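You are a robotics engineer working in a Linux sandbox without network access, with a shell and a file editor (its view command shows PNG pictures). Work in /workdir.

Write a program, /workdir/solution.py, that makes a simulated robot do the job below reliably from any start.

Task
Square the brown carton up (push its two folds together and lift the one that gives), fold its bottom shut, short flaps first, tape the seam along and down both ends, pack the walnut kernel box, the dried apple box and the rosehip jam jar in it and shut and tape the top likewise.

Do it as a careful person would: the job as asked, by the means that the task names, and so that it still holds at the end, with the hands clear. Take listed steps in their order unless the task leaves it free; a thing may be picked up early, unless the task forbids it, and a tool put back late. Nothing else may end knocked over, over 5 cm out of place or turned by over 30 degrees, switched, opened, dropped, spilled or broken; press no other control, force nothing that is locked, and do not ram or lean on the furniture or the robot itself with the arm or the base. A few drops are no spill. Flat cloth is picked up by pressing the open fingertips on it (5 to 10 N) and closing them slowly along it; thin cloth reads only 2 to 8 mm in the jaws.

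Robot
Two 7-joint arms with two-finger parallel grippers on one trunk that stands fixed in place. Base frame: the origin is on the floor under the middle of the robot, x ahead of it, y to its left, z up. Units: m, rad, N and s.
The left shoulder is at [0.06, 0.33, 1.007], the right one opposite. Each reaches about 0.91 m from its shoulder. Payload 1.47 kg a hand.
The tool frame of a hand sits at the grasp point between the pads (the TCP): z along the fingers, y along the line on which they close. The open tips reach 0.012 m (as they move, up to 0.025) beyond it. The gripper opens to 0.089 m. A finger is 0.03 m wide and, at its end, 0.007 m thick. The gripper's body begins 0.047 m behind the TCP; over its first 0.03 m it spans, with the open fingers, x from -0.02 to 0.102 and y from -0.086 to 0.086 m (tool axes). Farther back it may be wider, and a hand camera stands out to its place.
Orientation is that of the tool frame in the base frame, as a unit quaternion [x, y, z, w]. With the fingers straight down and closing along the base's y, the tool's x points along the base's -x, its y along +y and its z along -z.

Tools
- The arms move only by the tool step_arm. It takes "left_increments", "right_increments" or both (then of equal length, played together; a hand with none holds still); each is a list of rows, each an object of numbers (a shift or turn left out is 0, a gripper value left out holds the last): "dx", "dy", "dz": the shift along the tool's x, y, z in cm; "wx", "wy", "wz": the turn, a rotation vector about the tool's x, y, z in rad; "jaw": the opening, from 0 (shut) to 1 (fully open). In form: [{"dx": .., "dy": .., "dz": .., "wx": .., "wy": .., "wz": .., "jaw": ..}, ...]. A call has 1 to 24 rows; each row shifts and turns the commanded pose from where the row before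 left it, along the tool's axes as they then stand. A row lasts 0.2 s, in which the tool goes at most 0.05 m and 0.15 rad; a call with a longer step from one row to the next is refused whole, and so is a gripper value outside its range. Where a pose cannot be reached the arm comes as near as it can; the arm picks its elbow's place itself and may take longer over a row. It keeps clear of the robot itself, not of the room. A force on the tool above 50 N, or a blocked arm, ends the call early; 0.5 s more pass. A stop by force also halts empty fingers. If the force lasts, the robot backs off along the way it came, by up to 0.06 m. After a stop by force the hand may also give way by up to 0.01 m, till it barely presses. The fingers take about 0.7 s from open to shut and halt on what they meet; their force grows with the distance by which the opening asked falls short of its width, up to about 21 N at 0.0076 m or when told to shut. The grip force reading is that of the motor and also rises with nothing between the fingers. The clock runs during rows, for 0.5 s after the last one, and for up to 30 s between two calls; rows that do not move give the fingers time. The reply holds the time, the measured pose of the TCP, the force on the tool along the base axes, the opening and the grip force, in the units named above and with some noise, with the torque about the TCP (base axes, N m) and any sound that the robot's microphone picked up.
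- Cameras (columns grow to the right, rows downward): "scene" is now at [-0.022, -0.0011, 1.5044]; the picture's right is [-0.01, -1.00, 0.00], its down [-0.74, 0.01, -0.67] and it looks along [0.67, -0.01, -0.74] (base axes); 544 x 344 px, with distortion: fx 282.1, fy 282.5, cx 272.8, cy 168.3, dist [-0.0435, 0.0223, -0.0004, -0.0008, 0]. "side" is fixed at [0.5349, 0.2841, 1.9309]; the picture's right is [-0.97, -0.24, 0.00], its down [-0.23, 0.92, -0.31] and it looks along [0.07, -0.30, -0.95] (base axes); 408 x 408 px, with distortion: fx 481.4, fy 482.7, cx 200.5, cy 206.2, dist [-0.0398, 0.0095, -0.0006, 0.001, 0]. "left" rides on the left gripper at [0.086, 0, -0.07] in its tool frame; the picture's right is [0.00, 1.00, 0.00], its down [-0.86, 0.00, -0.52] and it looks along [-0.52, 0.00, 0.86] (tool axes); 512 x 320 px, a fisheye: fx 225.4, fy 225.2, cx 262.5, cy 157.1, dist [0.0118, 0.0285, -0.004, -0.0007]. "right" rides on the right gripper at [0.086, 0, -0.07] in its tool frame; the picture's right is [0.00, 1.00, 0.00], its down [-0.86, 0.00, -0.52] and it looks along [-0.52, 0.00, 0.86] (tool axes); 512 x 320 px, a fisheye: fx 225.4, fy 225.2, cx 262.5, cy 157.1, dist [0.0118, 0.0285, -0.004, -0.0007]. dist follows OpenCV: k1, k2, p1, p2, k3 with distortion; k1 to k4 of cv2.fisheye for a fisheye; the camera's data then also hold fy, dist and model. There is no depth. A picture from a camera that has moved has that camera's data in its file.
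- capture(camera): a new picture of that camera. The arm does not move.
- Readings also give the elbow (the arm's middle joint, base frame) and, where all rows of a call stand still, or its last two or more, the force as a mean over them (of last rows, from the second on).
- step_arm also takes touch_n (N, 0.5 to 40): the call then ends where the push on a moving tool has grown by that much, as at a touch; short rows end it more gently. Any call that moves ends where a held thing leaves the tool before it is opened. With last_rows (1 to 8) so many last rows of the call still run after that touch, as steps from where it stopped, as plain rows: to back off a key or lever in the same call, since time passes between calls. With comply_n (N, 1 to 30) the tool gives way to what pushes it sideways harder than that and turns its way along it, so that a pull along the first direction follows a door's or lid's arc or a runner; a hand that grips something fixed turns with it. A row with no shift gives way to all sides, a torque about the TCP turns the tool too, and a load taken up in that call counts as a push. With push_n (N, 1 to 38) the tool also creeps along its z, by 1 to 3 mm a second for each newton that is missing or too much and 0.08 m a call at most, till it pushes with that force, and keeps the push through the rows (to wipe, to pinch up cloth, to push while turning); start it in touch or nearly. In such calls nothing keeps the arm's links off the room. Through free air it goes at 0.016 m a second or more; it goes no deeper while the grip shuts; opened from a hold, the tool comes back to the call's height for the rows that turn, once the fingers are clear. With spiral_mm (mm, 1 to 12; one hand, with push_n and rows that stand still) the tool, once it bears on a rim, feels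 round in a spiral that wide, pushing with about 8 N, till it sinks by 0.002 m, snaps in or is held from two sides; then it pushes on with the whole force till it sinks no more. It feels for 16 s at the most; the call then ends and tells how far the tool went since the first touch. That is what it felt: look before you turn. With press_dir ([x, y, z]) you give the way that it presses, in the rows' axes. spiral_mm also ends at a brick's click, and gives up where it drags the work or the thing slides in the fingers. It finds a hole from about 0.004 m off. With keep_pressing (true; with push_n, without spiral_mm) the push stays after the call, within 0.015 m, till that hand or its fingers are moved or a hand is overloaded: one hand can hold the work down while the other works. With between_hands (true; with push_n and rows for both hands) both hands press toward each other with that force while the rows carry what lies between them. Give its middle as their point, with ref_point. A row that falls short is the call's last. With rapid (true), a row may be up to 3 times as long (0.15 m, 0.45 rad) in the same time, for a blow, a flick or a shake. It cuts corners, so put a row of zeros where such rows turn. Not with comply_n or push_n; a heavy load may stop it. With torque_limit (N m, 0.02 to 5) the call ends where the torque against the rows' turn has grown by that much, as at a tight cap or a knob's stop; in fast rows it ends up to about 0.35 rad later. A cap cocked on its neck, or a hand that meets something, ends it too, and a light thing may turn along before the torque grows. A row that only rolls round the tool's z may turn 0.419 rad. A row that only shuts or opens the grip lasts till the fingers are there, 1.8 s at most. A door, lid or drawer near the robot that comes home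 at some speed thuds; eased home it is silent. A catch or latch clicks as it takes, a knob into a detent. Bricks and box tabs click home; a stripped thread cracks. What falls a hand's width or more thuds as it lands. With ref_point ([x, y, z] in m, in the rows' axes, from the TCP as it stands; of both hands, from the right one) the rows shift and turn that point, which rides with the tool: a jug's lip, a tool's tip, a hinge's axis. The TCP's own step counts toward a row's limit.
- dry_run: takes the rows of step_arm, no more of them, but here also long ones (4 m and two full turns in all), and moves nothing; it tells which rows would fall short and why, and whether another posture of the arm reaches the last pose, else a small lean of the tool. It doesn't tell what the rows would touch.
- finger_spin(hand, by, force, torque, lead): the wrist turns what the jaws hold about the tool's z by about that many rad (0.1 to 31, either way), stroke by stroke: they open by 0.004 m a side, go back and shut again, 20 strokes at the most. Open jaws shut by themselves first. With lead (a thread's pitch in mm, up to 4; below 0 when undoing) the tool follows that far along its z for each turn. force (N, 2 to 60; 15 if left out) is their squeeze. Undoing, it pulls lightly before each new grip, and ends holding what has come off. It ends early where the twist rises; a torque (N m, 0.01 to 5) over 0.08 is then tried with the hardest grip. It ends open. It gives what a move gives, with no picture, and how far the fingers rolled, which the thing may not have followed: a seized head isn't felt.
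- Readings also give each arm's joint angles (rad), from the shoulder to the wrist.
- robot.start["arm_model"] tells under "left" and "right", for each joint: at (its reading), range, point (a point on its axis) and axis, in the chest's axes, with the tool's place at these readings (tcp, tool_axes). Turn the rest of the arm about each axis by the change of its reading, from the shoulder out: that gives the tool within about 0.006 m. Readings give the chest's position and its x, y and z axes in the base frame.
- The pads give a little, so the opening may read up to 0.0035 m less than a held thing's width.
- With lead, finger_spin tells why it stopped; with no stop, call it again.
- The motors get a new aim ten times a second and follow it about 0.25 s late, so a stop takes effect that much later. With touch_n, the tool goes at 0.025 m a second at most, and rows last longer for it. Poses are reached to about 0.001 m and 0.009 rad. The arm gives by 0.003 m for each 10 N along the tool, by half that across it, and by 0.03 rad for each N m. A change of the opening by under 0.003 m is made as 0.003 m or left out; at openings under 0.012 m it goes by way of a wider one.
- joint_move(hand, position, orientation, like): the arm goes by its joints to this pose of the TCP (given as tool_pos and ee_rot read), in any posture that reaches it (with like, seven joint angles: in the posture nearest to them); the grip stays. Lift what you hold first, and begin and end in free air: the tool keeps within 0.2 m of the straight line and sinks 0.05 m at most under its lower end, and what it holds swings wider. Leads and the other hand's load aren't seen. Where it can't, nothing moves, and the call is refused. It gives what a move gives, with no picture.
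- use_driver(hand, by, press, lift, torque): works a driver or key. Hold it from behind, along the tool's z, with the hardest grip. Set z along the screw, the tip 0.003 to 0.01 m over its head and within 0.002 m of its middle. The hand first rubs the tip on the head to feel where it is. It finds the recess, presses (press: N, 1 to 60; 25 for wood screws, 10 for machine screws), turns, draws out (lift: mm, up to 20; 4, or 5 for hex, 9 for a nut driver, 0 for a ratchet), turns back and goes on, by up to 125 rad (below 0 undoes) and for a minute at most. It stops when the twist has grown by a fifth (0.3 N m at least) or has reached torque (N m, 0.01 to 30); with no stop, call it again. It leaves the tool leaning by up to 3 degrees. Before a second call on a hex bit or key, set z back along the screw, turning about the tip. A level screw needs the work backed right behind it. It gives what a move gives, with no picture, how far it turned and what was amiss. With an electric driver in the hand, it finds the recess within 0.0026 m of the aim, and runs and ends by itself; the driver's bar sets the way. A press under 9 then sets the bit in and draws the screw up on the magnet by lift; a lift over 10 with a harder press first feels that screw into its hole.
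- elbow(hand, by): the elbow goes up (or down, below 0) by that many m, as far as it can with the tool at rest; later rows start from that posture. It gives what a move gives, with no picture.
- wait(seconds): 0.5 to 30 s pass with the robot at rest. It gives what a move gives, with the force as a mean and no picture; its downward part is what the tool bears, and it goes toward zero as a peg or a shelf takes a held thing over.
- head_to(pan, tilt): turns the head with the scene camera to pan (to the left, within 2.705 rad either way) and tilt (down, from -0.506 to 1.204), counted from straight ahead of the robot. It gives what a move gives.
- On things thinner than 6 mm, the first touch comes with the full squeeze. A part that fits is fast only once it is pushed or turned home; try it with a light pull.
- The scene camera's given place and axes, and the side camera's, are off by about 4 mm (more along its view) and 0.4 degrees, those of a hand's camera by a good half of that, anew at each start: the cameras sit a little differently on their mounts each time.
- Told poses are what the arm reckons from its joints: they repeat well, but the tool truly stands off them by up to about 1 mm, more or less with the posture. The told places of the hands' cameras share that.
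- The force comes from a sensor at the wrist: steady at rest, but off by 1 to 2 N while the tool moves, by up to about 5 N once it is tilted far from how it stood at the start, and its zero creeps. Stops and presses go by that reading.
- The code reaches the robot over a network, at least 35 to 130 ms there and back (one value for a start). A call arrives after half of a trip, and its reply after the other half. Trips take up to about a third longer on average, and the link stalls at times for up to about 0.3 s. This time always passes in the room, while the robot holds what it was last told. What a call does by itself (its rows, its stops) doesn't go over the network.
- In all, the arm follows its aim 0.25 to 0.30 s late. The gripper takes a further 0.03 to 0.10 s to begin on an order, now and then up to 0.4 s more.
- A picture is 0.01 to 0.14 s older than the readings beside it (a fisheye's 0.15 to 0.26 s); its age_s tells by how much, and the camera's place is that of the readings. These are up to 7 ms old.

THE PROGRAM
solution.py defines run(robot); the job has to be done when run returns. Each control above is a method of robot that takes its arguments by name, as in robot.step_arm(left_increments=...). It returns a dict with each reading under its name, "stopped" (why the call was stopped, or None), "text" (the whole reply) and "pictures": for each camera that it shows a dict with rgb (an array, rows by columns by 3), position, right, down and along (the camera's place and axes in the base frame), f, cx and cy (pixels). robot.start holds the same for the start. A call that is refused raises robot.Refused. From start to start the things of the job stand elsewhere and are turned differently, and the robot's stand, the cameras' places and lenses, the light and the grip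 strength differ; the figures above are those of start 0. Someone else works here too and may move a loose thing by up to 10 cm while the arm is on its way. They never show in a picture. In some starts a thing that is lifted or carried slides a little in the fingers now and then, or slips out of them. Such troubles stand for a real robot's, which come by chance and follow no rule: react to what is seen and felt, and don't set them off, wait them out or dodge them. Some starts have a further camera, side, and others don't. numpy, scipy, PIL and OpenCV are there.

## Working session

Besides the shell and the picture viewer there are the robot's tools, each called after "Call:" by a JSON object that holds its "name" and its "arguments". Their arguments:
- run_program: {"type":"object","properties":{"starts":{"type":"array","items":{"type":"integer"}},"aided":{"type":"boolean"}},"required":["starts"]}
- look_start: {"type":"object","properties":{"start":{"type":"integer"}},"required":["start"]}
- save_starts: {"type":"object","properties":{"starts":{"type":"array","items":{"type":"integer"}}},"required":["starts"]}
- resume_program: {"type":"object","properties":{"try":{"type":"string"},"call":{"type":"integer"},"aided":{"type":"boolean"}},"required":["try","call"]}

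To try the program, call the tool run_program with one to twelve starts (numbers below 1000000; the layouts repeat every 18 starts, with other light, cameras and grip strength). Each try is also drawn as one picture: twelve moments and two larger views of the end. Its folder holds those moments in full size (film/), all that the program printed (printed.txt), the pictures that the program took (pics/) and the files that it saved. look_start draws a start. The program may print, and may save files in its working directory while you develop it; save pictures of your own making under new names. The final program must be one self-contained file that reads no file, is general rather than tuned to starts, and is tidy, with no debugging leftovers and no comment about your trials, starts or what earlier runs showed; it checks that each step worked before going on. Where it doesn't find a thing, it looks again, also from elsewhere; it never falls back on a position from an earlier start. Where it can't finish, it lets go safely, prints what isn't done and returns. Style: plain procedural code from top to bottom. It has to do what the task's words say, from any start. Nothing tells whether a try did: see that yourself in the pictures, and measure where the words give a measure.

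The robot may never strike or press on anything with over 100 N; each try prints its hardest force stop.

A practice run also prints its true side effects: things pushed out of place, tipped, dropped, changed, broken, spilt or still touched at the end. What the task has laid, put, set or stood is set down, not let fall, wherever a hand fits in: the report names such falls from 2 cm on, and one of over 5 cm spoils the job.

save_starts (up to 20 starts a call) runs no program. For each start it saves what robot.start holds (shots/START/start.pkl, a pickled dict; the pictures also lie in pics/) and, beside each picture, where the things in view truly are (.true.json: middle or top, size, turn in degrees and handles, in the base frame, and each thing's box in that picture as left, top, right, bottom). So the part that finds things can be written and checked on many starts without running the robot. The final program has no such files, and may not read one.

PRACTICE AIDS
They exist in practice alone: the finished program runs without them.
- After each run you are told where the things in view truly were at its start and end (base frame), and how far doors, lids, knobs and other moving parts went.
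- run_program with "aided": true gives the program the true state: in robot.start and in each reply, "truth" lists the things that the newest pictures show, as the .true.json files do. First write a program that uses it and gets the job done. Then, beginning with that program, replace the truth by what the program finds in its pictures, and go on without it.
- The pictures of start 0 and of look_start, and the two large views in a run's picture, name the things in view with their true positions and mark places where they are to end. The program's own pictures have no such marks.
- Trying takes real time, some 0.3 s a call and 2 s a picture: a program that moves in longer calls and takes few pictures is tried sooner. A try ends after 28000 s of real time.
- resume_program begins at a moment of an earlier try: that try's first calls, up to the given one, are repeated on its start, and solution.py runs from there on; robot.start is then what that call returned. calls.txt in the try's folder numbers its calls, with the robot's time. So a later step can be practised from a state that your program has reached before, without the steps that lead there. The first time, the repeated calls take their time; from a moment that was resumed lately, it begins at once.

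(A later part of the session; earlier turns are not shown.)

```bash
cd /workdir && sed -n 1,450p src/c_job.py
```

```text
# ---------------------------------------------------------------- squaring the carton

def fold_arc(angle):
    """The way from the lower crease of the right wall to its upper one."""
    return WALL_SPAN * (Z * sin(angle) - Y * cos(angle))


def leaning(fold, angle):
    """The pose in which the right fingertips hold the right wall at an angle to the table."""
    lean, over = np.interp(angle, [30, 100], [0, 22]), np.interp(angle, [80, 110], [0, 1])
    point = fold - LENGTH * Y - 0.008 * X + (0.007 * over - 0.004) * Z + fold_arc(angle) * (1 - 0.09 * over)
    return placed(point - 0.003 * (Y * sin(angle) + Z * cos(angle)),
                  tool(-Z * cos(lean) + Y * sin(lean) + 0.15 * X, X), vec(0, -0.006, 0.025))


def push_folds(place, heading):
    """Pushes the two folds together and lifts the right one.

    On the way the carton is turned square to the table and slid clear of the goods.
    """
    ex, ey = axes(heading)
    fold = place + (LENGTH / 2 - 0.001) * ey
    middle = fold - (LENGTH + WALL_SPAN) / 2 * ey
    end = middle + (LENGTH + WALL_SPAN) / 2 * Y
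    room = min([seen[name][0][1] - 0.045 - end[1] for name in GOODS if abs(seen[name][0][0] - end[0]) < 0.17], default=1)
    slide = vec(0.65 - end[0], -np.clip(0.125 - room, 0, 0.07), 0)

    def carried(pose, part=1):
        swing = turn(Z, -heading * part)
        return middle + swing @ (pose[0] - middle) + slide * part, swing @ pose[1]

    left_spot, right_spot = vec(-0.008, 0.006, 0.025), vec(-0.008, -0.006, 0.025)
    left = placed(fold - 0.015 * ex + 0.005 * ey, tool(-Z - 0.16 * ey + 0.27 * ex, ex), left_spot)
    right = placed(fold - 0.015 * ex - (LENGTH + WALL_SPAN + 0.012) * ey,
                   tool(-Z - 0.09 * ey + 0.18 * ex, ex), right_spot)
    leant = tool(-Z - 0.7 * Y + 0.2 * X, X)
    enter('left', [shifted(left, 0.2 * Z - 0.04 * ex), left, carried(left), (carried(left)[0], leant)])
    enter('right', [shifted(right, 0.2 * Z - 0.04 * ex), right, leaning(end + slide, 85), leaning(end + slide, 135)])
    move([shifted(left, 0.1 * Z), shifted(left, 0.02 * Z)], [shifted(right, 0.1 * Z), shifted(right, 0.02 * Z)],
         left_jaw=0, right_jaw=0, rest=1)
    correction = confirm(CARTON, lying_shape(2), *HANDS)[0] - place
    move(shifted(aim['left'], correction), shifted(aim['right'], correction))
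    if not any(feel('left', (TABLE - 0.005 - tip_of('left')[2]) * Z) and tip_of('left')[2] < TABLE + 0.0055 for _ in range(2)):
        raise GiveUp('the left fingertips did not get down beside the fold')
    quiet('left tip', tip_of('left'))
    if feel('right', -0.0135 * Z) or not feel('right', 0.04 * ey, 4):
        raise GiveUp('the right fingertips did not find the fold')
    left, right = aim['left'], aim['right']

    def squeezed(angle, squeeze):
        part = np.clip((angle - 14) / 38, 0, 1)
        lift = turn(Z, heading) @ (fold_arc(angle) - fold_arc(2))
        return carried(shifted(left, -squeeze / 2 * ey), part), carried(shifted(right, lift + squeeze / 2 * ey), part)

    stages = [squeezed(*stage) for stage in ((3, 0.012), (5, 0.024), (8, 0.032), (14, 0.03), (22, 0.018),
                                             (32, 0.01), (42, 0.007), (52, 0.005))]
    move([stage[0] for stage in stages], [stage[1] for stage in stages], step=0.006, rest=3)
    if not 2 < (force_on('left') - force_on('right'))[1] / 2 < 14:
        raise GiveUp('the fold did not give')
    go('left', placed(aim['left'][0] + aim['left'][1] @ left_spot + 0.004 * Z, leant, left_spot))
    go('right', [squeezed(angle, 0.004)[1] for angle in (62, 72, 80, 85)], step=0.01, rest=1)
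    go('right', [squeezed(angle, 0.004)[1] for angle in (70, 55)], step=0.015)
    go('right', [shifted(aim['right'], fold_arc(angle) - fold_arc(55) - 0.002 * Y) for angle in (40, 25)], step=0.015)
    position, rotation = pose_of('left')
    move(shifted(aim['left'], 0.02 * Y + 0.1 * Z), shifted(aim['right'], -0.015 * Y))
    rise('left')
    seen[CARTON] = vec(end[0] + slide[0] + correction[0], (position + rotation @ left_spot)[1] - LENGTH / 2, TABLE), 0


def overbend_walls(place, angle):
    """Pins the lowest flap and leans the walls from their angle far past square, so that they spring back to it."""
    fold = place + LENGTH / 2 * Y
    pin = placed(fold - 0.125 * Y - (HEIGHT / 2 + FLAP - 0.015) * X + 0.009 * Z,
                 tool(pointing(-15, 28), Z), vec(-0.015, 0, 0.025))
    before = shifted(pin, -0.04 * X)
    way = [shifted(before, 0.2 * Z + 0.06 * Y), shifted(before, 0.05 * Z), before]
    enter('left', way + [pin])
    go('left', way, jaw=0.012)
    go('left', pin, step=0.02)
    if not feel('left', -0.02 * Z, 3):
        raise GiveUp('the lowest flap was not found')
    pinning = shifted(aim['left'], -0.009 * Z - 0.004 * X)
    go('right', shifted(leaning(fold, angle - 3), -0.014 * Y))
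    go('left', pinning, step=0.01, rest=3)
    zero = force_on('right')
    if not feel('right', 0.035 * Y, 3):
        raise GiveUp('the upper fold was not found')
    found = aim['right'][0] - leaning(fold, angle)[0] + 0.003 * Y
    go('right', [shifted(leaning(fold, angle), found * max(0, 1.3 - angle / 80))
                 for angle in range(angle + 4, 131, 10)], step=0.015, rest=3)
    for angle in range(133, 146, 3):
        go('right', leaning(fold, angle), rest=3)
        if np.linalg.norm(force_on('right') - zero) > 10:
            break
    go('right', [leaning(fold, angle) for angle in range(130, 59, -10)], step=0.02)
    shift('right', -0.03 * Y + 0.06 * Z)
    go('left', [shifted(pin, 0.004 * Z), before], step=0.02)
    go('left', [shifted(before, -0.03 * X), shifted(before, -0.03 * X + 0.25 * Z + 0.06 * Y)])
    park('right')


def square_up():
    """Makes the flat carton a square tube, and checks that it stays one."""
    push_folds(*find(CARTON, lying_shape(2), 'right'))
    overbend_walls(seen[CARTON][0], 26)
    pictures = look('left')
    if not sight(CARTON, lying_shape(85), pictures):
        raise GiveUp('the carton did not stay square')


def stand_carton():
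    """Takes the lying tube by its uppermost flap and stands it, bottom up, at the work spot."""
    place, heading = seen[CARTON]
    spot, spot_heading = SPOT, SPOT_HEADING
    ex, ey = axes(heading)
    middle = place + 0.0745 * Z - 0.006 * ey
    reach, along = HEIGHT / 2 + FLAP - 0.008, 0.04
    edge = middle + WIDTH / 2 * Z - reach * ex + along * ey
    end = spot + WIDTH / 2 * axes(spot_heading)[0] + along * axes(spot_heading)[1]
    paths = []
    for slant in (-15, -30, -42):
        pinch = edge, tool(pointing(heading + slant), -ey)
        path = [shifted(backed(pinch, 0.07), 0.17 * Z), backed(pinch, 0.07), pinch]
        for part in np.linspace(0, 1, 7):
            position = edge + (end - edge) * part ** 2
            position[2] = TABLE + 0.025 + (reach + HEIGHT / 2 + FLAP) * sin(90 * part) + WIDTH * cos(90 * part)
            path.append((position, turn(Z, (spot_heading - heading) * part ** 2) @ turn(ey, 90 * part) @ pinch[1]))
        paths.append(path)
    path = paths[enter('left', *paths)]
    go('left', path[1], jaw=0.04)
    confirm(CARTON, lying_shape(85), 'left')
    go('left', path[2], step=0.02)
    take('left', CARTON, 0.002, 0.007)
    go('left', path[3:], step=0.02, swing=0.09)
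    shift('left', -0.012 * Z, rest=2)
    feel('left', -0.025 * Z, 1.5)
    grip('left', 0.035)
    go('left', backed(aim['left'], 0.07))
    rise('left')
    seen[CARTON] = SPOT, SPOT_HEADING
    if not sight(CARTON, standing_shape(BOTTOM_UP), look('left')):
        raise GiveUp('the carton does not stand')


# ---------------------------------------------------------------- folding the flaps

def flap_point(hinge, inward, angle, radius):
    """A point on a flap's outer face and that face's normal. The angle counts inward from upright."""
    normal = Z * sin(angle) - inward * cos(angle)
    return hinge + radius * (inward * sin(angle) + Z * cos(angle)) + 0.0015 * normal, normal


def pushing(top, heading, side, angle):
    """The pose in which a hand holds its short flap at an angle; side is 1 for the left, -1 for the right."""
    ex, ey = axes(heading)
    rotation = tool(pointing(heading - 90, np.interp(angle, [30, 100, 114], [3, 19, 31])), Z) if side > 0 \
        else tool(-Z + np.interp(angle, [-22, 0], [0, 0.12]) * ey + np.interp(angle, [20, 70], [0.35, 0.12]) * ex, ex)
    return tip_on(*flap_point(top + side * LENGTH / 2 * ey - 0.004 * Z, -side * ey, angle, 0.056), rotation)


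def twisting(top, heading, angle, along=0.083):
    """The pose in which the left hand has the end of the near long flap between its fingers."""
    ex, ey = axes(heading)
    outward = ex * sin(angle) + Z * cos(angle)
    return top - WIDTH / 2 * ex + 0.056 * outward + along * ey, tool(-ey, outward)


def drawing(top, heading, angle):
    """The pose in which the right fingertips hold the far long flap at an angle."""
    ex, ey = axes(heading)
    lean = np.interp(angle, [0, 80], [16, 0])
    point, normal = flap_point(top + WIDTH / 2 * ex, -ex, angle, np.interp(angle, [40, 90], [0.058, 0.052]))
    return tip_on(point, normal, tool(-Z * cos(lean) + ex * sin(lean) + 0.1 * ey, ex))


def closing(top, heading, angle):
    """The pose in which the nearer of the parted left fingertips holds the near long flap at an angle."""
    ex, ey = axes(heading)
    point, _ = flap_point(top - WIDTH / 2 * ex + 0.065 * ey, ex, angle, 0.057)
    return placed(point + 0.0145 * ex, tool(pointing(heading - 90, 15 * sin(angle)), Z), vec(-0.015, 0, 0.0245))


def steadying(top, heading):
    """The pose in which the left fingertips hold the shut carton beside the seam."""
    ex, ey = axes(heading)
    return placed(top + 0.054 * ex + 0.02 * ey + 0.002 * Z, tool(pointing(heading - 130, 18), Z), vec(-0.015, 0, 0.025))


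def reach_flaps(top, heading):
    """Brings both hands over the carton, in postures for all that follows until the tape is on."""
    ey = axes(heading)[1]
    enter('left', [shifted(pushing(top, heading, 1, -22), 0.12 * Z + 0.03 * ey), pushing(top, heading, 1, 114),
                   twisting(top, heading, 0, 0.138), twisting(top, heading, 62), closing(top, heading, 90),
                   steadying(top, heading)])
    enter('right', [shifted(pushing(top, heading, -1, -22), 0.09 * Z - 0.03 * axes(heading)[0]), pushing(top, heading, -1, 0),
                    pushing(top, heading, -1, 114), drawing(top, heading, -25), drawing(top, heading, 90)])


def fold_short_flaps(top, heading):
    """Pushes both short flaps in at once, a little past level."""
    def both(*angles):
        return [[pushing(top, heading, side, angle) for angle in angles] for side in (1, -1)]

    move(*[[shifted(path[0], 0.05 * Z)] + path for path in both(-22)], left_jaw=0, right_jaw=0)
    move(*both(-15, 0, 15, 30, 45, 60, 75, 90, 100, 114), step=0.015, rest=4)
    pushes = [force_on(hand) for hand in HANDS]
    move(*both(100, 85, 65, 50), step=0.02)
    move(shifted(aim['left'], 0.03 * Z + 0.08 * axes(heading)[1]), shifted(aim['right'], 0.04 * Z), rest=4)
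    quiet('short', [push - force_on(hand) for hand, push in zip(HANDS, pushes)])
    if any(np.linalg.norm(push - force_on(hand)) < 1 for hand, push in zip(HANDS, pushes)):
        raise GiveUp('a short flap was not felt')


def fold_long_flaps(top, heading, near_angle):
    """Draws the carton back to the work spot by the near long flap, and folds both long flaps over the short ones.

    Ends with the left fingertips holding the seam.
    """
    holding = SPOT + (top[2] - TABLE + 0.01) * Z + 0.028 * axes(SPOT_HEADING)[0], tool(-Z, axes(SPOT_HEADING)[0])
    move(twisting(top, heading, near_angle, 0.138), shifted(holding, 0.085 * Z - 0.015 * X), left_jaw=0.04, right_jaw=FULL_JAW, rest=2)
    go('left', twisting(top, heading, near_angle), step=0.02)
    take('left', CARTON, 0.002, 0.007)
    seen[CARTON] = SPOT, SPOT_HEADING
    top, heading = top_of(top[2] - TABLE)
    go('left', twisting(top, heading, near_angle), step=0.005, swing=0.03, rest=1)
    go('right', [shifted(holding, 0.06 * Z), holding], step=0.015)
    go('left', [twisting(top, heading, angle) for angle in np.linspace(near_angle, 62, 9)], step=0.02, swing=0.08)
    shift('right', 0.085 * Z)
    go('right', [shifted(drawing(top, heading, -25), 0.04 * Z), drawing(top, heading, -25)], jaw=0, step=0.025)
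    go('right', [drawing(top, heading, angle) for angle in range(-15, 91, 15)], step=0.015)
    shift('right', -0.002 * Z)
    go('left', [twisting(top, heading, angle) for angle in (50, 36)], step=0.01)
    grip('left', 0.022)
    go('left', closing(top, heading, 25), step=0.02)
    zero = steady_force('left')
    go('left', [closing(top, heading, angle) for angle in (30, 45, 60, 75, 90, 96)], step=0.015, rest=3)
    if not press('left', -Z, 13, zero):
        raise GiveUp('the long flaps are not held down')
    shift('right', 0.08 * Z)
    go('right', shifted(aim['right'], 0.08 * Z - 0.1 * Y - 0.05 * X))


def top_of(height):
    return seen[CARTON][0] + height * Z, seen[CARTON][1]


def shut_flaps(height, near_angle):
    """Shuts the upper end, short flaps first, and keeps it shut with the left hand."""
    reach_flaps(*top_of(height))
    confirm(CARTON, standing_shape(height, (near_angle, 0, 0, 0)), *HANDS)
    fold_short_flaps(*top_of(height))
    if not sight(CARTON, standing_shape(height, (near_angle, 0, 56, 56)), look(*HANDS)):
        raise GiveUp('the carton with its short flaps folded was not seen')
    fold_long_flaps(*top_of(height), near_angle)
    if not sight(CARTON, standing_shape(height, (90, 90, 90, 90)), look(*HANDS), 0.03):
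        raise GiveUp('the long flaps are not shut')


# ---------------------------------------------------------------- taping

def over_gun(hold):
    return [shifted(hold, 0.14 * Z - 0.02 * X), shifted(hold, 0.06 * Z), hold]


def gun_hold(handle, heading):
    return handle, tool(-Z, pointing(heading)) @ turn(Y, GUN_TILT)


def take_gun():
    """Lifts the tape gun by its handle. Tells how it shows in the hand's camera when it sits right."""
    hold = gun_hold(*find(GUN, gun_shape(), 'right'))
    enter('right', over_gun(hold))
    go('right', over_gun(hold)[1], jaw=0.045)
    hold = gun_hold(*confirm(GUN, gun_shape(), 'right'))
    go('right', hold, step=0.02)
    take('right', GUN, 0.018, 0.026)
    borrowed.setdefault(GUN, (hold, seen[GUN]))
    seated = gun_in_hand()
    go('right', over_gun(hold)[1::-1], step=0.025)
    return seated


def lay_gun_back():
    """Lays the tape gun where it was taken. If it has slipped from the fingers, picks it up for that."""
    if GUN not in borrowed:
        return
    if 'right' not in laden:
        take_gun()
        rise('right')
    hold, place = borrowed[GUN]
    enter('right', [shifted(hold, 0.26 * Z - 0.05 * X), hold])
    go('right', over_gun(hold)[:2] + [shifted(hold, 0.008 * Z)], step=0.025, rest=2)
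    feel('right', -0.009 * Z, 6)
    grip('right', 0.045)
    shift('right', 0.15 * Z)
    seen[GUN] = place
    del borrowed[GUN]


def gun_seat(seated):
    """Where the roller is from the grasp point, and by what angle the fingers lean against the gun."""
    slide, tilt = gun_in_hand()
    return ROLLER + (slide - seated[0]) * (1, 0, 1), GUN_TILT + tilt - seated[1]


def seat_gun(seated):
    """Lets the gun hang. If it has sagged in the fingers, rests its roller on the table and turns the hand back."""
    def hanging(heading, height, tilt):
        gun = tool(pointing(heading, np.interp(height, [0.03, 0.1], [28, 10])), -Z)
        position, rotation = placed(GUN_SPOT + (height + ROLLER_RADIUS) * Z, gun, ROLLER)
        return position, rotation @ turn(Y, tilt)

    headings = 30, 45, 60
    heading = headings[enter('right', *[[hanging(heading, 0.07, GUN_TILT), hanging(heading, 0, 46), hanging(heading, 0, 2)]
                                        for heading in headings])]
    for _ in range(4):
        roller, tilt = gun_seat(seated)
        if 3 < tilt < 17:
            if np.linalg.norm(roller - ROLLER) < 0.014:
                return
            break
        go('right', [hanging(heading, 0.06, tilt), hanging(heading, 0.025 + roller[0] - ROLLER[0], tilt)], step=0.025, rest=2)
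        if not feel('right', -0.04 * Z):
            raise GiveUp('the tape gun did not meet the table')
        position, rotation = shifted(aim['right'], -0.002 * Z)
        go('right', [(position, rotation), (position, rotation @ turn(Y, 7 - tilt))], swing=0.05, rest=3)
        quiet('seat', force_on('right'))
        go('right', [hanging(heading, height, GUN_TILT) for height in (0.03, 0.07)], step=0.025)
    raise GiveUp('the tape gun does not sit right in the hand')


def rolling(top, heading, roller, tilt, along, height, facing, slope, force):
    """The pose that presses the roller on the carton's outline with a force.

    The outline faces 0 on the right wall, 90 on top and 180 on the left wall. The slope is that of the handle.
    """
    ex, ey = axes(heading)
    normal = Z * sin(facing) - ey * cos(facing)
    position, rotation = placed(top + along * ey + height * Z + ROLLER_RADIUS * normal,
                                tool(ex, -ey * cos(slope) - Z * sin(slope)), roller)
    lever = unit(rotation @ roller)
    lengthwise = lever * (lever @ normal)
    return position - force * (0.0007 * lengthwise + 0.0022 * (normal - lengthwise)), rotation @ turn(Y, tilt)


def hold_down(top, heading):
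    """Presses the left fingertips on the shut carton, beside the tape gun's way."""
    aside = steadying(top, heading)
    go('left', shifted(aside, 0.012 * Z), step=0.02, jaw=0)
    zero = steady_force('left')
    go('left', shifted(aside, -0.008 * Z), step=0.005, rest=3)
    if not press('left', -Z, 15, zero):
        raise GiveUp('the carton is not held down')


def tape_seam(top, heading, seated):
    """Rolls the tape up the right wall, along the seam and down the left wall, and cuts it."""
    ex, ey = axes(heading)
    end, face, tail = LENGTH / 2 + 0.002, 0.002, -0.057
    top, roller, tilt = top.copy(), ROLLER, GUN_TILT

    def poses(*places):
        return [rolling(top, heading, roller, tilt, *place) for place in places]

    def bear(place, step=0.006):
        """Rolls to a place and sets the push there. A push that twists the gun in the jaws is as hard as it can be."""
        normal = Z * sin(place[2]) - ey * cos(place[2])
        for _ in range(6):
            go('right', poses(place), step=step, rest=3)
            missing = place[4] - (force_on('right') - zero) @ normal
            quiet('bear', place, force_on('right') - zero, reading('right', 'width'))
            if abs(missing) < 0.15 * place[4] or 0 < missing and reading('right', 'width') > width + 0.0015:
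                return
            top[:] -= normal * np.clip(0.0012 * missing * (0.5 if place[2] == 90 else 1), -0.004, 0.004)
        raise GiveUp('the roller does not bear on the carton')

    entry, start = (-end - 0.07, tail + 0.02, 0, 104, 0), (-end - 0.02, tail, 0, 114, 0)
    swing_to('right', solve('right', poses(entry)[0], TAPING_POSTURE, 60, 42)[0])
    roller, tilt = gun_seat(seated)
    go('right', poses(start), step=0.02, rest=3)
    zero, width = steady_force('right'), reading('right', 'width')
    heard.clear()
    for push in (5.5, 6.5):
        for height in (tail, -0.036, -0.015):
            bear((-end, height, 0, 114, push))
        if 'rip' in heard:
            break
        go('right', poses((-end - 0.02, -0.015, 0, 114, 0), start), step=0.01)
    else:
        raise GiveUp('the tape did not take hold')
    if np.linalg.norm(gun_seat(seated)[0] - roller) > 0.008:
        raise GiveUp('the tape gun slid in the fingers')
    go('right', poses((-end, -0.003, 10, 112, 4), (-end, face, 30, 98, 1.5), (-end, face + 0.004, 55, 85, 0),
                      (-0.098, face + 0.007, 90, 80, 0), (-0.093, face + 0.005, 90, 80, 0)), step=0.003, swing=0.06, rest=2)
    quiet('corner', force_on('right') - zero, reading('right', 'width'))
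    for along, slope in ((-0.092, 80), (-0.045, 85), (-0.005, 90)):
        bear((along, face, 90, slope, 9), 0.008)
    go('left', [shifted(aim['left'], 0.025 * Z), shifted(steadying(top, heading), 0.015 * Z + 0.02 * ey)], step=0.02, jaw=0)
    hold_down(top, heading)
    for along, slope in ((0.04, 80), (0.085, 60)):
        bear((along, face, 90, slope, 8), 0.008)
    go('right', poses((end, face, 90, 55, 6.5), (end + 0.004, face, 125, 48, 4), (end + 0.006, face, 160, 38, 2),
                      (end + 0.008, -0.004, 180, 32, 0), (end + 0.012, -0.012, 180, 32, 0)), step=0.005, rest=4)
    quiet('corner', force_on('right') - zero, reading('right', 'width'))
    zero = force_on('right')
    heard.clear()
    for height in (-0.012, -0.035, tail):
        bear((end, height, 180, 32, 5.5))
    go('right', poses((end + 0.008, tail, 180, 32, 0)), step=0.006)
    go('right', poses(*[(end + away, tail, 180, slope, 0) for away, slope in ((0.014, 44), (0.03, 60), (0.06, 70), (0.105, 70))]),
       step=0.012, rest=1)
    go('left', [shifted(aim['left'], 0.04 * Z), shifted(aim['left'], 0.13 * Z + 0.15 * Y)])
    return poses((end + 0.06, 0.03, 180, 75, 0), (end - 0.02, 0.12, 180, 75, 0))


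def well_taped(height):
    """Looks whether the tape lies along the seam and down both ends."""
    top, heading = top_of(height)
    ex, ey = axes(heading)
    enter('right', [(top - 0.11 * ey + 0.09 * Z, tool(-Z + 0.2 * X, -ey))])
    go('right', aim['right'], jaw=FULL_JAW, rest=3)
    enter('left', [(top + 0.2 * ey + 0.06 * Z, tool(pointing(heading - 90, 15), Z))])
    go('left', aim['left'], jaw=FULL_JAW, rest=3)
    pictures = look(*HANDS)
    sight(CARTON, standing_shape(height, (90, 90, 90, 90)), pictures, 0.03)
    top, heading = top_of(height)
    ex, ey = axes(heading)
    spots = vec((0.01, 0), (0.045, 0), (0.08, 0), (0.102, 0.014), (0.102, 0.024), (0.102, 0.034), (0.102, 0.042))
    return all(taped(picture, top + spots @ vec(outward, -Z), ex) for picture, outward in zip(pictures, (ey, -ey)))


def run_tape(height):
    lay_gun_back()
    seated = take_gun()
    seat_gun(seated)
    sight(CARTON, standing_shape(height, (90, 90, 90, 90)), look('left'), 0.03)
    return tape_seam(*top_of(height), seated)


def tape(height):
    """Tapes the seam that the left hand holds shut, and once more if the tape has a gap."""
    for _ in range(3):
        way_out = attempt(['right'], run_tape, height)
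        try:
            go('right', way_out)
        except GiveUp:
            withdraw('right')
        attempt(['right'], lay_gun_back)
```

```bash
cd /workdir && sed -n 451,800p src/c_job.py; cat src/dbg.py; cat tr.sh
```

```text
        if attempt(HANDS, well_taped, height):
            return
        print('Taping again, because the tape has a gap.')
        rise('right')
        aside = steadying(*top_of(height))
        enter('left', [shifted(aside, 0.1 * Z + 0.08 * Y), aside])
        hold_down(*top_of(height))
    raise GiveUp('the tape does not lie along the seam and down both ends')


# ---------------------------------------------------------------- turning the carton over

def turn_over():
    """Takes the carton between the hands by its ends and rolls it over on the right fingertips, on to the work spot."""
    place, heading = seen[CARTON]
    spot, spot_heading = SPOT, SPOT_HEADING
    depth, opening = 0.05, 0.07
    start, high, end = place + (BOTTOM_UP - depth) * Z, spot + 0.165 * Z, spot + (depth - 0.002) * Z

    def left(middle, heading, away, angle):
        ey = axes(heading)[1]
        return placed(middle + (LENGTH / 2 + away) * ey, tool(-ey, turn(ey, angle) @ Z), tip_reach(opening) * Z)

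    def right(middle, heading, away, down):
        ey = axes(heading)[1]
        return placed(middle - (LENGTH / 2 + away) * ey, tool(pointing(heading, down) + 0.565 * ey, -ey), TIP - 0.015 * X)

    squeeze = -0.0005
    ways = [[left(start + 0.15 * Z, heading, 0.04, way), left(start, heading, 0.025, way), left(start, heading, squeeze, way)]
            + [left(high, spot_heading, squeeze, way * part) for part in (1, 0.75, 0.5, 0.25, 0)]
            + [left(end, spot_heading, squeeze, 0)] for way in (180, -180)]
    lefts = ways[enter('left', *ways)]
    ways = [[right(start + 0.13 * Z - 0.05 * axes(heading)[0], heading, 0.025, down), right(start, heading, 0.025, down),
             right(start, heading, squeeze, down)] + [right(high, spot_heading, squeeze, down)] * 5
            + [right(end, spot_heading, squeeze, down)] for down in (47, 33)]
    rights = ways[enter('right', *ways)]
    move(lefts[1], rights[1], left_jaw=opening, right_jaw=0, rest=3)
    confirm(CARTON, standing_shape(BOTTOM_UP, (90, 90, 90, 90)), *HANDS)
    zero = force_on('right')
    move(lefts[2], rights[2], step=0.005, rest=3)
    quiet('squeeze', force_on('right') - zero)
    ey = axes(heading)[1]
    for _ in range(5):
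        missing = 5 + (force_on('right') - zero) @ ey
        if missing < 1:
            break
        rights = [shifted(pose, 0.001 * missing * ey) for pose in rights]
        go('right', rights[2], step=0.003, rest=3)
        quiet('squeeze', force_on('right') - zero)
    else:
        raise GiveUp('the carton is not between the hands')
    laden.update(left=CARTON, right=CARTON)
    move(lefts[3:8], rights[3:8], step=0.015, swing=0.1)
    move(lefts[8], rights[8], step=0.012, rest=2)
    laden.clear()
    ey = axes(spot_heading)[1]
    move(shifted(lefts[8], 0.02 * ey), shifted(rights[8], -0.03 * ey), step=0.01)
    move(shifted(lefts[8], 0.03 * ey + 0.22 * Z), shifted(rights[8], -0.03 * ey - 0.06 * axes(spot_heading)[0] + 0.2 * Z))
    seen[CARTON] = SPOT, SPOT_HEADING
    if not sight(CARTON, standing_shape(UPRIGHT), look(*HANDS)):
        raise GiveUp('the carton does not stand upright')


# ---------------------------------------------------------------- packing

def splaying(top, heading, angle):
    """The pose in which the right hand has the edge of the near long flap between its fingers."""
    ex, ey = axes(heading)
    outward = ex * sin(angle) + Z * cos(angle)
    return top - WIDTH / 2 * ex + 0.062 * outward - 0.045 * ey, tool(-outward, -ey)


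def hold_open(top, heading):
    """Takes the near long flap, slides the carton toward the left arm and bends that flap outward for good.

    Meanwhile the left hand keeps the carton from tipping by the far flap.
    """
    ex, ey = axes(heading)
    pinch, slid = splaying(top, heading, 0), top + PACKING_SLIDE * ey
    bending = [shifted(splaying(slid, heading, angle), -0.002 * Z) for angle in np.linspace(0, SPLAY_MOST, 10)]
    stays = [(slid + WIDTH / 2 * ex + 0.05 * ey + 0.064 * Z, tool(-Z - 0.2 * ey, side * ey)) for side in (1, -1)]
    stay = stays[enter('left', *[[shifted(stay, 0.12 * Z + 0.03 * ey), stay] for stay in stays])]
    enter('right', [shifted(pinch, 0.12 * Z), pinch] + bending)
    move(aim['left'], shifted(pinch, 0.045 * Z), left_jaw=0.045, right_jaw=0.04, rest=1)
    confirm(CARTON, standing_shape(UPRIGHT), *HANDS)
    go('right', pinch, step=0.015)
    take('right', CARTON, 0.002, 0.007)
    go('right', shifted(splaying(slid, heading, 0), 0.001 * Z), step=0.01)
    go('left', [shifted(stay, 0.05 * Z), stay], step=0.02)
    take('left', CARTON, 0.002, 0.007)
    go('right', bending, step=0.008, swing=0.08, rest=2)
    go('right', shifted(splaying(slid, heading, SPLAY), -0.003 * Z), step=0.008, swing=0.08, rest=2)
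    grip('left', 0.03)
    shift('left', 0.12 * Z)
    seen[CARTON] = slid - UPRIGHT * Z, heading
    confirm(CARTON, standing_shape(UPRIGHT, (SPLAY, 0, 0, 0)), 'left')
    return slid, heading


def let_flap_go(top, heading):
    """Eases the flap back to where it rests, slides the carton back and lets go."""
    ey = axes(heading)[1]
    go('right', splaying(top, heading, SPLAY_REST), step=0.01, swing=0.06)
    shift('right', -PACKING_SLIDE * ey, step=0.008, rest=2)
    seen[CARTON] = top - UPRIGHT * Z - PACKING_SLIDE * ey, heading
    grip('right', 0.03)
    go('right', backed(aim['right'], 0.06), step=0.02)
    rise('right')


def inside(along, height, opening):
    """The pose of the left hand with its fingertips at a height over the carton's bottom."""
    floor, heading = top_of(FLOOR)
    ex, ey = axes(heading)
    point = floor + along * ey - 0.004 * ex
    lean = np.clip((np.linalg.norm((point - arms['left']['points'][1])[:2]) - 0.682) / 0.31, 0, 0.5)
    return placed(point + height * Z, tool(-Z * np.sqrt(1 - lean ** 2) - ey * lean, -ex), tip_reach(opening) * Z)


def way_in(along, height, opening):
    over = shifted(inside(along, 0.23, opening), 0.04 * axes(seen[CARTON][1])[1])
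    return [over, inside(along, 0.12, opening), inside(along, height, opening)]


def pinches(name, place, heading, most_lean):
    """Ways down to one of the goods for the left hand, as nearly upright as the arm reaches it; none if it is too far off."""
    outward = place - arms['left']['points'][1]
    headings = [heading] if GOODS[name][0] > GOODS[name][1] else heading_of(outward) + vec(0, 45, -45)
    for pitch, roll, skew in ((0, 0, 0), (0, 6, 0), (7, 6, 0), (14, 0, 0), (14, 10, 0), (14, 12, 12), (22, 12, 12)):
        ways = []
        for heading in headings:
            off = wrap(heading_of(outward) - heading, 180)
            ahead, aside = axes(heading_of(outward) - off + np.clip(off, -skew, skew))
            fingers = (ahead * sin(pitch) - Z * cos(pitch)) * cos(roll) + aside * np.sign(off) * sin(roll)
            for side in (1, -1):
                rotation = tool(fingers, side * (ahead * cos(pitch) + Z * sin(pitch)))
                pose = placed(place + (GOODS[name][2] - PINCH) * Z, rotation, tip_reach(GOODS[name][1]) * Z)
                ways.append([shifted(pose, 0.2 * Z - 0.03 * unit(outward)), shifted(pose, 0.06 * Z), pose])
        if pitch <= most_lean and plan('left', ways)[0] > 0.2:
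            quiet('pinch', name, pitch, roll, skew)
            return ways
    return []


def room_wanted(name, others):
    """The shift that would leave room for a finger between a box and the other goods."""
    place, heading = seen[name]
    ahead, aside = axes(heading)
    pictures = look('left') if others else []
    for other in others:
        sight(other, good_shape(other), pictures)
        points = seen[other][0] + good_shape(other)['lines'].mean(1) @ turn(Z, seen[other][1]).T - place
        beside = min(points[np.abs(points @ ahead) < 0.03] @ aside, key=abs, default=1)
        gap = abs(beside) - GOODS[name][1] / 2
        quiet('gap', other, gap)
        if gap < 0.028:
            return -np.sign(beside) * (0.043 - gap) * aside
    return 0 * aside


def slanted_way(name, by, height, spot):
    """Begins the way on which the left hand brings a spot of its fingers to one of the goods and draws that along.

    The fingers slant as far as the arm's reach asks. Tells their pose at the thing.
    """
    place = seen[name][0]
    outward = heading_of(place - arms['left']['points'][1])
    for lean in (15, 30, 45):
        pose = placed(place + height * Z, tool(pointing(outward, 90 - lean), Z), spot)
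        way = [shifted(pose, 0.2 * Z - 0.04 * pointing(outward)), shifted(pose, 0.06 * Z), pose, shifted(pose, by)]
        if plan('left', [way])[0] > 0.2:
            break
    enter('left', way)
    go('left', way[1], jaw=FULL_JAW)
    return shifted(pose, confirm(name, good_shape(name), 'left')[0] - place)


def drag(name, by):
    """Draws one of the goods along: the jar between the fingers, a box under the shut fingertips."""
    if name == JAR:
        pinch(name, slanted_way(name, by, GOODS[name][2] - 0.018, 0.012 * Z))
        go('left', [shifted(aim['left'], 0.005 * Z), shifted(aim['left'], by + 0.005 * Z)], step=0.01, rest=2)
        feel('left', -0.007 * Z)
        grip('left', FULL_JAW)
    else:
        touch = shifted(slanted_way(name, by, GOODS[name][2], TIP - 0.015 * X), -0.008 * unit(by))
        grip('left', 0)
        go('left', shifted(touch, 0.012 * Z), step=0.015)
        if not feel('left', -0.026 * Z, 3):
            raise GiveUp('the top of the %s was not felt' % name)
        go('left', [shifted(aim['left'], -0.003 * Z), shifted(aim['left'], by - 0.003 * Z)], step=0.006, rest=2)
    note('dragged', name, by, force_on('left'))
    seen[name] = seen[name][0] + by, seen[name][1]
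    withdraw('left')


def pick_up(name, others, free_spot):
    """Lifts one of the goods by its top. If it is too far off or too close to another, draws it clear first."""
    for _ in range(3):
        place, heading = find(name, good_shape(name), 'left')
        ways = pinches(name, place, heading, 14 if np.linalg.norm(free_spot - place) > 0.04 else 22)
        by = room_wanted(name, others) if ways else free_spot - place
        if not by.any():
            break
        drag(name, by)
    else:
        raise GiveUp('the %s cannot be got at' % name)
    way = ways[enter('left', *ways)]
    go('left', way[1], jaw=GOODS[name][1] + 0.02)
    now, new_heading = confirm(name, good_shape(name), 'left')
    swing = turn(Z, new_heading - heading)
    way = [(now + swing @ (position - place), swing @ rotation) for position, rotation in way]
    go('left', way[1], step=0.015)
    pinch(name, way[2])
    go('left', way[1::-1], step=0.025)


def pinch(name, pose):
    """Lowers the open fingers round one of the goods and takes it."""
    width = GOODS[name][1]
    if feel('left', pose[0] - aim['left'][0]) and aim['left'][0][2] > pose[0][2] + 0.005:
        raise GiveUp('the fingers met something on their way round the ' + name)
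    take('left', name, width - 0.007, width + 0.005)
    confirm(name, good_shape(name), 'left')


def set_down(name, along):
    """Sets the held thing on the carton's bottom. Close over it, the hand may move aside against a short flap."""
    width, height = GOODS[name][1:]
    entry, zero = min(along, 0.01), force_on('left')
    go('left', way_in(entry, height + 0.012, width)[1:], step=0.015)
    go('left', inside(along, height + 0.012, width), step=0.006, rest=2)
    quiet('aside', force_on('left'))
    if np.abs(force_on('left') - zero).max() > 6 or not feel('left', -0.04 * Z, 2.5):
        raise GiveUp('the %s did not come to rest on the bottom' % name)
    quiet('rest', name, pose_of('left')[0][2] - inside(along, height - PINCH, width)[0][2], force_on('left'))
    grip('left', width + 0.009)
    floor, heading = top_of(FLOOR)
    seen[name] = floor + along * axes(heading)[1], heading
    go('left', [inside(along, height + 0.012, width)] + way_in(entry, height + 0.02, width)[::-1], step=0.02)


def along_carton(name):
    """How far to the left of the carton's middle a thing was seen last; None if that was outside it."""
    ahead, along = np.array(axes(seen[CARTON][1])) @ (seen[name][0] - seen[CARTON][0])
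    return along if abs(ahead) < WIDTH / 2 and abs(along) < LENGTH / 2 else None


def look_inside(name):
    """Looks into the carton for a thing, and tells how far to the left of the middle it stands."""
    seen[name] = np.r_[seen[name][0][:2], TABLE + FLOOR], seen[name][1]
    if np.linalg.norm(aim['left'][0] - way_in(0, 0, 0)[0][0]) > 0.05:
        enter('left', way_in(0, 0.02, 0))
    go('left', way_in(0, 0, 0)[0], jaw=GOODS[name][1] + 0.018, rest=2)
    pictures = look('left')
    sight(CARTON, standing_shape(UPRIGHT, (SPLAY, 0, 0, 0)), pictures, 0.03)
    if not sight(name, good_shape(name), pictures, 0.08, 90) or along_carton(name) is None:
        park('left')
        sight(name, good_shape(name), look('scene'), 0.3, 90)
        raise GiveUp('the %s is not seen in the carton' % name)
    return along_carton(name)


def push_to_end(name, side):
    """Slides a box along the carton's bottom to an end with the shut fingers."""
    length, width, height = GOODS[name]
    behind = along_carton(name) - side * (width / 2 + 0.022 - 0.004 * side + 0.015 * abs(sin(seen[name][1] - seen[CARTON][1])))
    go('left', way_in(behind, height + 0.015, 0)[1:], jaw=0, step=0.02, rest=2)
    if feel('left', inside(behind, 0.019, 0)[0] - aim['left'][0], 3):
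        raise GiveUp('the fingers did not get down beside the ' + name)
    go('left', inside(side * (0.089 - width), 0.019, 0), step=0.003, touch=6, rest=2)
    quiet('pushed', name, force_on('left'), np.array(axes(seen[CARTON][1])) @ (tip_of('left') - seen[CARTON][0]))
    seen[name] = seen[CARTON][0] + FLOOR * Z + side * (0.096 - width / 2) * axes(seen[CARTON][1])[1], seen[CARTON][1]
    go('left', [backed(shifted(aim['left'], -side * 0.008 * axes(seen[CARTON][1])[1]), 0.005)] + way_in(0, 0.07, 0)[::-1], step=0.02)


def pack(name, along, others, free_spot):
    """Puts one of the goods into the carton, the jar in the middle and a box at the end to which along points."""
    width, height = GOODS[name][1:]
    side = np.sign(along)
    if along_carton(name) is None:
        pick_up(name, others, free_spot)
        enter('left', way_in(min(along, 0.01), height - PINCH, width))
        set_down(name, along)
    for _ in range(4):
        now = look_inside(name)
        if not side or side * now > 0.058:
            return
        if side * now > 0.006:
            push_to_end(name, side)
        else:
            way = way_in(now + side * 0.002, height - PINCH - 0.003, width)
            go('left', way[1], jaw=width + 0.014, rest=2)
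            pinch(name, way[2])
            set_down(name, along)
    raise GiveUp('the %s did not get to its end of the carton' % name)


def pack_goods():
    free_spot, others = seen['walnut kernel box'][0], list(GOODS)
    top, heading = attempt(HANDS, lambda: hold_open(*top_of(UPRIGHT)))
    for name, along in zip(GOODS, (-0.025, 0.028, 0)):
        others.remove(name)
        attempt(['left'], pack, name, along, others, free_spot)
    let_flap_go(top, heading)


# ---------------------------------------------------------------- the job

def clear_away():
    """Puts back what the hands hold, and takes them clear of the table."""
    for hand in HANDS[::-1]:
        with suppress(GiveUp):
            withdraw(hand)
    with suppress(GiveUp):
        attempt(['right'], lay_gun_back)
    for hand in HANDS:
        with suppress(GiveUp):
            if hand in laden:
                let_go(hand)
            rise(hand)


def run(robot):
    link.update(robot=robot, reply=robot.start)
    read_arms(robot.start)
    aim.update({hand: pose_of(hand) for hand in HANDS})
    steps = [('finding the things', lambda: attempt(HANDS, survey)),
             ('squaring the carton', lambda: attempt(HANDS, square_up)),
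             ('standing it bottom up', lambda: attempt(HANDS, stand_carton)),
             ('shutting the bottom', lambda: attempt(HANDS, shut_flaps, BOTTOM_UP, 0)),
             ('taping the bottom', lambda: tape(BOTTOM_UP)),
             ('turning the carton over', lambda: attempt(HANDS, turn_over)),
             ('packing the goods', pack_goods),
             ('shutting the top', lambda: attempt(HANDS, shut_flaps, UPRIGHT, SPLAY_REST)),
             ('taping the top', lambda: tape(UPRIGHT))]
    for done, (_, step) in enumerate(steps):
        try:
            step()
        except (GiveUp, robot.Refused) as trouble:
            print('Stopping, because %s. Not done: %s.' % (trouble, ', '.join(words for words, _ in steps[done:])))
            break
    else:
        print('The carton is packed and taped.')
    clear_away()


# ================================================================ DEBUG
import pickle
np.set_printoptions(precision=4, suppress=True, linewidth=200)
TR = {}
def quiet(*a): note(*a, file=open('trace.txt', 'a'))
def note(*a, file=None):
    def f(x):
        if isinstance(x, (np.ndarray, list, tuple)): return '[' + ' '.join(f(y) for y in x) + ']'
        if isinstance(x, (float, np.floating)): return ('%.4f' if abs(x) < 0.1 else '%.3f' if abs(x) < 1.3 else '%.1f') % x
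        return str(x)
    print('#%d' % link.get('n', 0), *[f(x) for x in a], file=file)
_call = call
def call(name, **k):
    import traceback
    r = _call(name, **k); link['n'] = link.get('n', 0) + 1
    who = '/'.join('%s:%d' % (f.name, f.lineno) for f in traceback.extract_stack()[:-1] if f.name not in ('call', 'move', 'go', 'shift', 'run', 'swing_to', 'feel', 'grip', 'rise', 'steady_force', 'press', 'enter', '<module>') and 'solution' in f.filename)[-60:]
    known = ('time_s', 'left_', 'right_', 'chest', 'head', 'picture', 'scene', 'side', 'left', 'right:', 'truth')
    odd = [l[:170] for l in r['text'].split('\n') if l and (not l.startswith(known) or 'hand' in l[:12]) and 'heard: rip' not in l and 'heard: snap' not in l and 'allow a turn' not in l and 'as was asked' not in l]
    if name == 'joint_move' and abs(k['like'][1]) > 0.1 and np.abs(np.array(r[k['hand'] + '_joint angles']) - k['like']).max() > 0.15: quiet('POSTURE %s for %s' % (r[k['hand'] + '_joint angles'], np.round(k['like'], 2)))
    heard = [l for l in r['text'].split('\n') if 'heard' in l]
    if heard: quiet(*heard)
    if name != 'capture':
        big = max(np.linalg.norm(r[h + '_wrist_force']) for h in HANDS)
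        if odd or big > 22: note('!!', who, name, *odd, 'F', np.round(r['left_wrist_force']), np.round(r['right_wrist_force']))
        with open('trace.txt', 'a') as o:
            o.write('%d t%.0f %s | %s\n' % (link['n'], r['time_s'], who, ' | '.join('%s F%s w%.4f q%s' % (np.round(r[h + '_tool_pos'], 3).tolist(), r[h + '_wrist_force'], r[h + '_width'], np.round(r[h + '_joint angles'], 1).tolist()) for h in HANDS)))
    for t in r.get('truth', []) if name == 'capture' else []: TR[t['name']] = t
    return r
C = 'brown carton'
DATA = []
def callers():
    import traceback
    return [f.name for f in traceback.extract_stack() if 'solution' in f.filename and f.name not in ('look', 'sight', 'callers', 'run', '<module>', 'attempt', 'whole_job', '<lambda>')]
_look = look
def look(*cams):
    TR.clear(); pics = _look(*cams)
    DATA.append(dict(tag='/'.join(callers()), n=link['n'], pics={c: {k: v for k, v in p.items() if k not in ('edges', 'paint', 'clear')} for c, p in zip(cams, pics)}, truth=dict(TR), seen=dict(seen), poses={h: pose_of(h) for h in HANDS}, widths={h: reading(h, 'width') for h in HANDS}))
    return pics
def true_place(name, thing):
    T = TR
    if name in GOODS and name in T: return np.array(T[name]['centre']), T[name]['yaw'], 180 if 'box' in name else 1e-6
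    if name == GUN and 'blue tape gun' in T:
        g = T['blue tape gun']; u, v = axes(g['yaw']); return np.array(g['centre']) - 0.045 * u - 0.019 * v, g['yaw'], 360
    if name == CARTON and C in T:
        if T[C]['centre'][2] < 0.75: return np.array(T[C]['centre']), T[C]['yaw'] + 90, 180
        if C + ' back wall' in T: return (np.array(T[C]['centre']) + T[C + ' back wall']['centre']) / 2, T[C]['yaw'] + 90, 180
_fit, _sight = fit, sight
def fit(*a):
    link['fit'] = _fit(*a); return link['fit']
def sight(name, thing, *a):
    before = seen[name]; ok = _sight(name, thing, *a); f = link['fit']; t = true_place(name, thing); e = np.zeros(3)
    if t: e = np.r_[1000 * np.array(axes(f[1])) @ (f[0] - t[0]), wrap(f[1] - t[1], t[2])]
    flaps = ' '.join('%s=%.0f' % (''.join(w[0] for w in n.split()[2:4]), t['now']) for n, t in sorted(TR.items()) if name == CARTON and ('flap' in n or 'left wall' in n) and abs(t['now']) > 2.5)
    moved = np.linalg.norm(f[0] - before[0])
    loud = not ok or (np.abs(e).max() > 9 or moved > 0.03) and 'survey' not in callers()
    (note if loud else quiet)('see' if ok else 'UNSEEN', '/'.join(callers()), name, '(%.3f %.3f %.0f) q%.2f moved %.0f' % (*f[0][:2], f[1], f[2], 1000 * moved), 'err %.0f %.0f %.1f' % tuple(e) if t else '', flaps)
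    return ok
def begin(robot):
    link.update(robot=robot, reply=robot.start)
    read_arms(robot.start if 'arm_model' in robot.start else pickle.load(open('/workdir/shots/0/start.pkl', 'rb')))
    aim.update({hand: pose_of(hand) for hand in HANDS})
_run = run
def guarded(f):
    def run(robot):
        begin(robot)
        try: f(robot); note('DONE')
        except GiveUp as e: note('GIVEUP', e)
        finally: pickle.dump(DATA, open('data.pkl', 'wb'))
    return run
def resume(run, n):
    """What was seen up to call n of an earlier try."""
    D = [x for x in pickle.load(open('/workdir/runs/%s/data.pkl' % run, 'rb')) if x['n'] > n]
    seen.update(D[0]['seen'])
# usage: tr.sh RUN[_startN] from to [l|r|q]
f=$(ls -d /workdir/runs/$1* | head -1)/trace.txt
awk -v a=$2 -v b=$3 '{n=$1; sub("#","",n)} n+0>=a&&n+0<=b' $f | grep -v 'view_from' | { [ "$4" = q ] && cat || sed 's/ q\[[^]]*\]//g'; } | sed -E 's/, / /g; s/\b0\./\./g; s/^([0-9]+) t[0-9]+ [^|]*\/([^/]*\/[^/|]*)\|/\1 \2|/' | { case "$4" in l) cut -d'|' -f1,2;; r) cut -d'|' -f1,3;; *) cat;; esac; }
```

```bash
cd /workdir && ls runs | tail -12; ls runs/086_start58; cat runs/086_start58/printed.txt | cut -c1-260; sh tr.sh 086_start58 120 140 q | cut -c1-50,130-330
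```

```text
082_start58
083_start58
084_start58
085_start55
086_start55
086_start58
086_start61
086_start62
086_start63
086_start64
086_start65
086_start66
calls.txt
data.pkl
film
film.png
pics
printed.txt
solution.py
trace.txt
#130 !! mbda>:1639/tape:1302/attempt:461/run_tape:1294/seat_gun:1173 joint_move stopped (right hand): the held thing left the tool; the commanded pose is now the measured one F [-2.0 -1.000 5.0] [0.0000 -0.0000 -1.000]
Trying again, because the tape gun slipped from the fingers.
#136 UNSEEN tape/run_tape/lay_gun_back/take_gun/find tape gun (0.625 -0.420 89) q0.14 moved 104  
#139 UNSEEN tape/run_tape/lay_gun_back/take_gun/find tape gun (0.865 -0.802 83) q0.31 moved 350  
#142 UNSEEN tape/run_tape/lay_gun_back/take_gun/find tape gun (0.577 -0.367 135) q0.14 moved 175  
#145 UNSEEN tape/run_tape/lay_gun_back/take_gun/find tape gun (0.864 -0.811 76) q0.35 moved 358  
#148 see tape/run_tape/lay_gun_back/take_gun/find tape gun (0.867 -0.318 -69) q0.81 moved 244  
#148 enter right 0 -1 None
Trying again, because the right hand cannot reach its work.
#152 enter right 0 -1 None
Trying again, because the right hand cannot reach its work.
#157 enter right 0 -1 None
Stopping, because the right hand cannot reach its work. Not done: taping the bottom, turning the carton over, packing the goods, shutting the top, taping the top.
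#164 see clear_away/lay_gun_back/take_gun/find tape gun (0.884 -0.327 -70) q0.62 moved 1 err -5 8 -19.7 
#164 enter right 0 -1 None
Trying again, because the right hand cannot reach its work.
#169 see clear_away/lay_gun_back/take_gun/find tape gun (0.885 -0.327 -70) q0.62 moved 1 err -5 9 -19.7 
#169 enter right 0 -1 None
Trying again, because the right hand cannot reach its work.
#174 see clear_away/lay_gun_back/take_gun/find tape gun (0.885 -0.327 -70) q0.60 moved 1 err -5 9 -19.7 
#174 enter right 0 -1 None
Trying again, because the right hand cannot reach its work.
#179 see clear_away/lay_gun_back/take_gun/find tape gun (0.885 -0.327 -70) q0.62 moved 0 err -4 9 -19.7 
#179 enter right 0 -1 None
#181 DONE
120 run_tape:1293/take_gun:1131 | [.541 -.151 .929.1 -.4] w0.0000 q[-1.2 .8 1.1 1.6 -.7 1.0 .0]
121 run_tape:1293/take_gun:1132 | [.541 -.151 .9290 -.4] w0.0447 q[-1.1 .9 .9 1.6 -.8 .9 .1]
122 look:1690/look:547 | [.541 -.151 .929] F[-3.7 .0447 q[-1.1 .9 .9 1.6 -.8 .9 .1]
#123 see tape/run_tape/take_gun/confirm tape gun (
124 run_tape:1293/take_gun:1134 | [.541 -.151 .929.3 -.3] w0.0447 q[-1.0 1.0 .9 1.6 -.9 .8 .1]
125 take_gun:1135/take:334 | [.541 -.151 .929] F[--.3] w0.0219 q[-1.0 1.0 .9 1.6 -.9 .8 .1]
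126 look:1690/look:547 | [.541 -.151 .929] F[-3.5 w0.0219 q[-1.0 1.0 .9 1.6 -.9 .8 .1]
#127 in hand [.0009 .0027 -.0003] 11.0 1.5
128 run_tape:1293/take_gun:1138 | [.541 -.151 .9290 -4.3] w0.0219 q[-1.2 .8 1.1 1.6 -.7 1.0 .0]
129 run_tape:1294/seat_gun:1173 | [.541 -.151 .929.3 -4.5] w0.0219 q[-1.2 .7 1.1 1.6 -.3 .9 .6]
130 run_tape:1294/seat_gun:1173 | [.542 -.151 .932 -.3 -1.0] w0.0000 q[-1.2 .7 1.0 1.6 .1 .9 1.0]
131 attempt:468/withdraw:453 | [.542 -.151 .932] F2 -.5] w0.0000 q[-1.3 .6 1.1 1.5 .1 1.0 1.0]
132 attempt:468/withdraw:454 | [.542 -.151 .932] F -.1] w0.0000 q[-1.3 .6 1.1 1.5 .1 1.0 1.0]
135 look:1690/look:547 | [.542 -.15 .932] F[-1.4 -w0.0000 q[-1.1 .7 1.2 1.5 -.6 1.1 -.2]
137 find:794/park:434 | [.542 -.15 .932] F[-.3 -2.0000 q[-1.1 .6 1.2 1.3 -.5 1.3 -.2]
138 find:794/park:435 | [.542 -.151 .932] F[-1.6 -0.0000 q[-1.3 .2 .8 1.7 -.2 1.5 -.4]
```

```bash
cd /workdir && cat runs/086_start62/printed.txt | cut -c1-260 | tail -22; sh tr.sh 086_start62 444 464 r | cut -c1-200
```

```text
#238 see pack_goods/hold_open/confirm carton (0.619 -0.205 52) q0.29 moved 9 err 2 -9 0.1 bb=90 fb=90 lb=90 lw=88 rb=90
Trying again, because the dried apple box is no longer where it was.
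Trying again, because the dried apple box is no longer where it was.
Trying again, because the tape gun is not in the hand.
#477 see tape/run_tape/take_gun/find tape gun (0.742 -0.542 88) q0.68 moved 123 err -141 29 -116.2 
#477 enter right 0 -1 None
Trying again, because the right hand cannot reach its work.
#480 see tape/run_tape/take_gun/find tape gun (0.781 -0.402 202) q1.59 moved 147 err -6 1 -2.2 
#480 enter right 0 -1 None
Trying again, because the right hand cannot reach its work.
#483 enter right 0 -1 None
Stopping, because the right hand cannot reach its work. Not done: taping the top.
#487 DONE
444 look:1690/look:547 | [.699 -.658 .832] F[.1 .1 .4] w0.0449
#445 see tape/run_tape/take_gun/confirm tape gun (.697 -.656 19) q1.49 moved 3 err 2 2 .5 
446 run_tape:1293/take_gun:1134 | [.696 -.657 .772] F[-.2 .1 .3] w0.0449
447 take_gun:1135/take:334 | [.696 -.656 .772] F[.6 .1 .3] w0.0221
448 look:1690/look:547 | [.696 -.656 .772] F[-.8 .4 .9] w0.0221
#449 in hand [.0003 -.0005 -.0001] 10.9 1.5
450 run_tape:1293/take_gun:1138 | [.676 -.656 .912] F[.0 .3 -3.7] w0.0221
451 run_tape:1294/seat_gun:1173 | [.696 -.612 .956] F[-.1 .4 -3.9] w0.0221
452 run_tape:1294/seat_gun:1173 | [.71 -.572 .984] F[-.4 .1 -4.3] w0.0221
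453 run_tape:1294/seat_gun:1173 | [.718 -.535 .995] F[-.3 .6 -4.1] w0.0221
454 run_tape:1294/seat_gun:1173 | [.722 -.507 1.0] F[-.2 .2 -4.2] w0.0221
455 look:1690/look:547 | [.722 -.506 1.0] F[-.5 .6 -4.0] w0.0221
#456 in hand [.0013 -.0001 -.0015] 16.5 1.3
457 run_tape:1294/seat_gun:1181 | [.744 -.484 .943] F[-.3 .5 -3.8] w0.0221
458 run_tape:1294/seat_gun:1182 | [.744 -.484 .944] F[-.3 .7 .1] w0.0232
459 run_tape:1294/seat_gun:1182 | [.744 -.484 .942] F[-.4 .6 .1] w0.0000
460 run_tape:1294/seat_gun:1185 | [.744 -.484 .94] F[-.4 .5 .1] w0.0000
#460 seat [-.400 .500 .100]
461 run_tape:1294/seat_gun:1187 | [.723 -.505 .998] F[-.4 .6 .1] w0.0000
462 look:1690/look:547 | [.722 -.506 .998] F[-.6 .7 .1] w0.0000
#463 in hand [-.0112 -.0074 -.0069] 65.4 .137
464 attempt:468/withdraw:449 | [.721 -.507 1.198] F[-.4 .7 -.1] w0.0000
```

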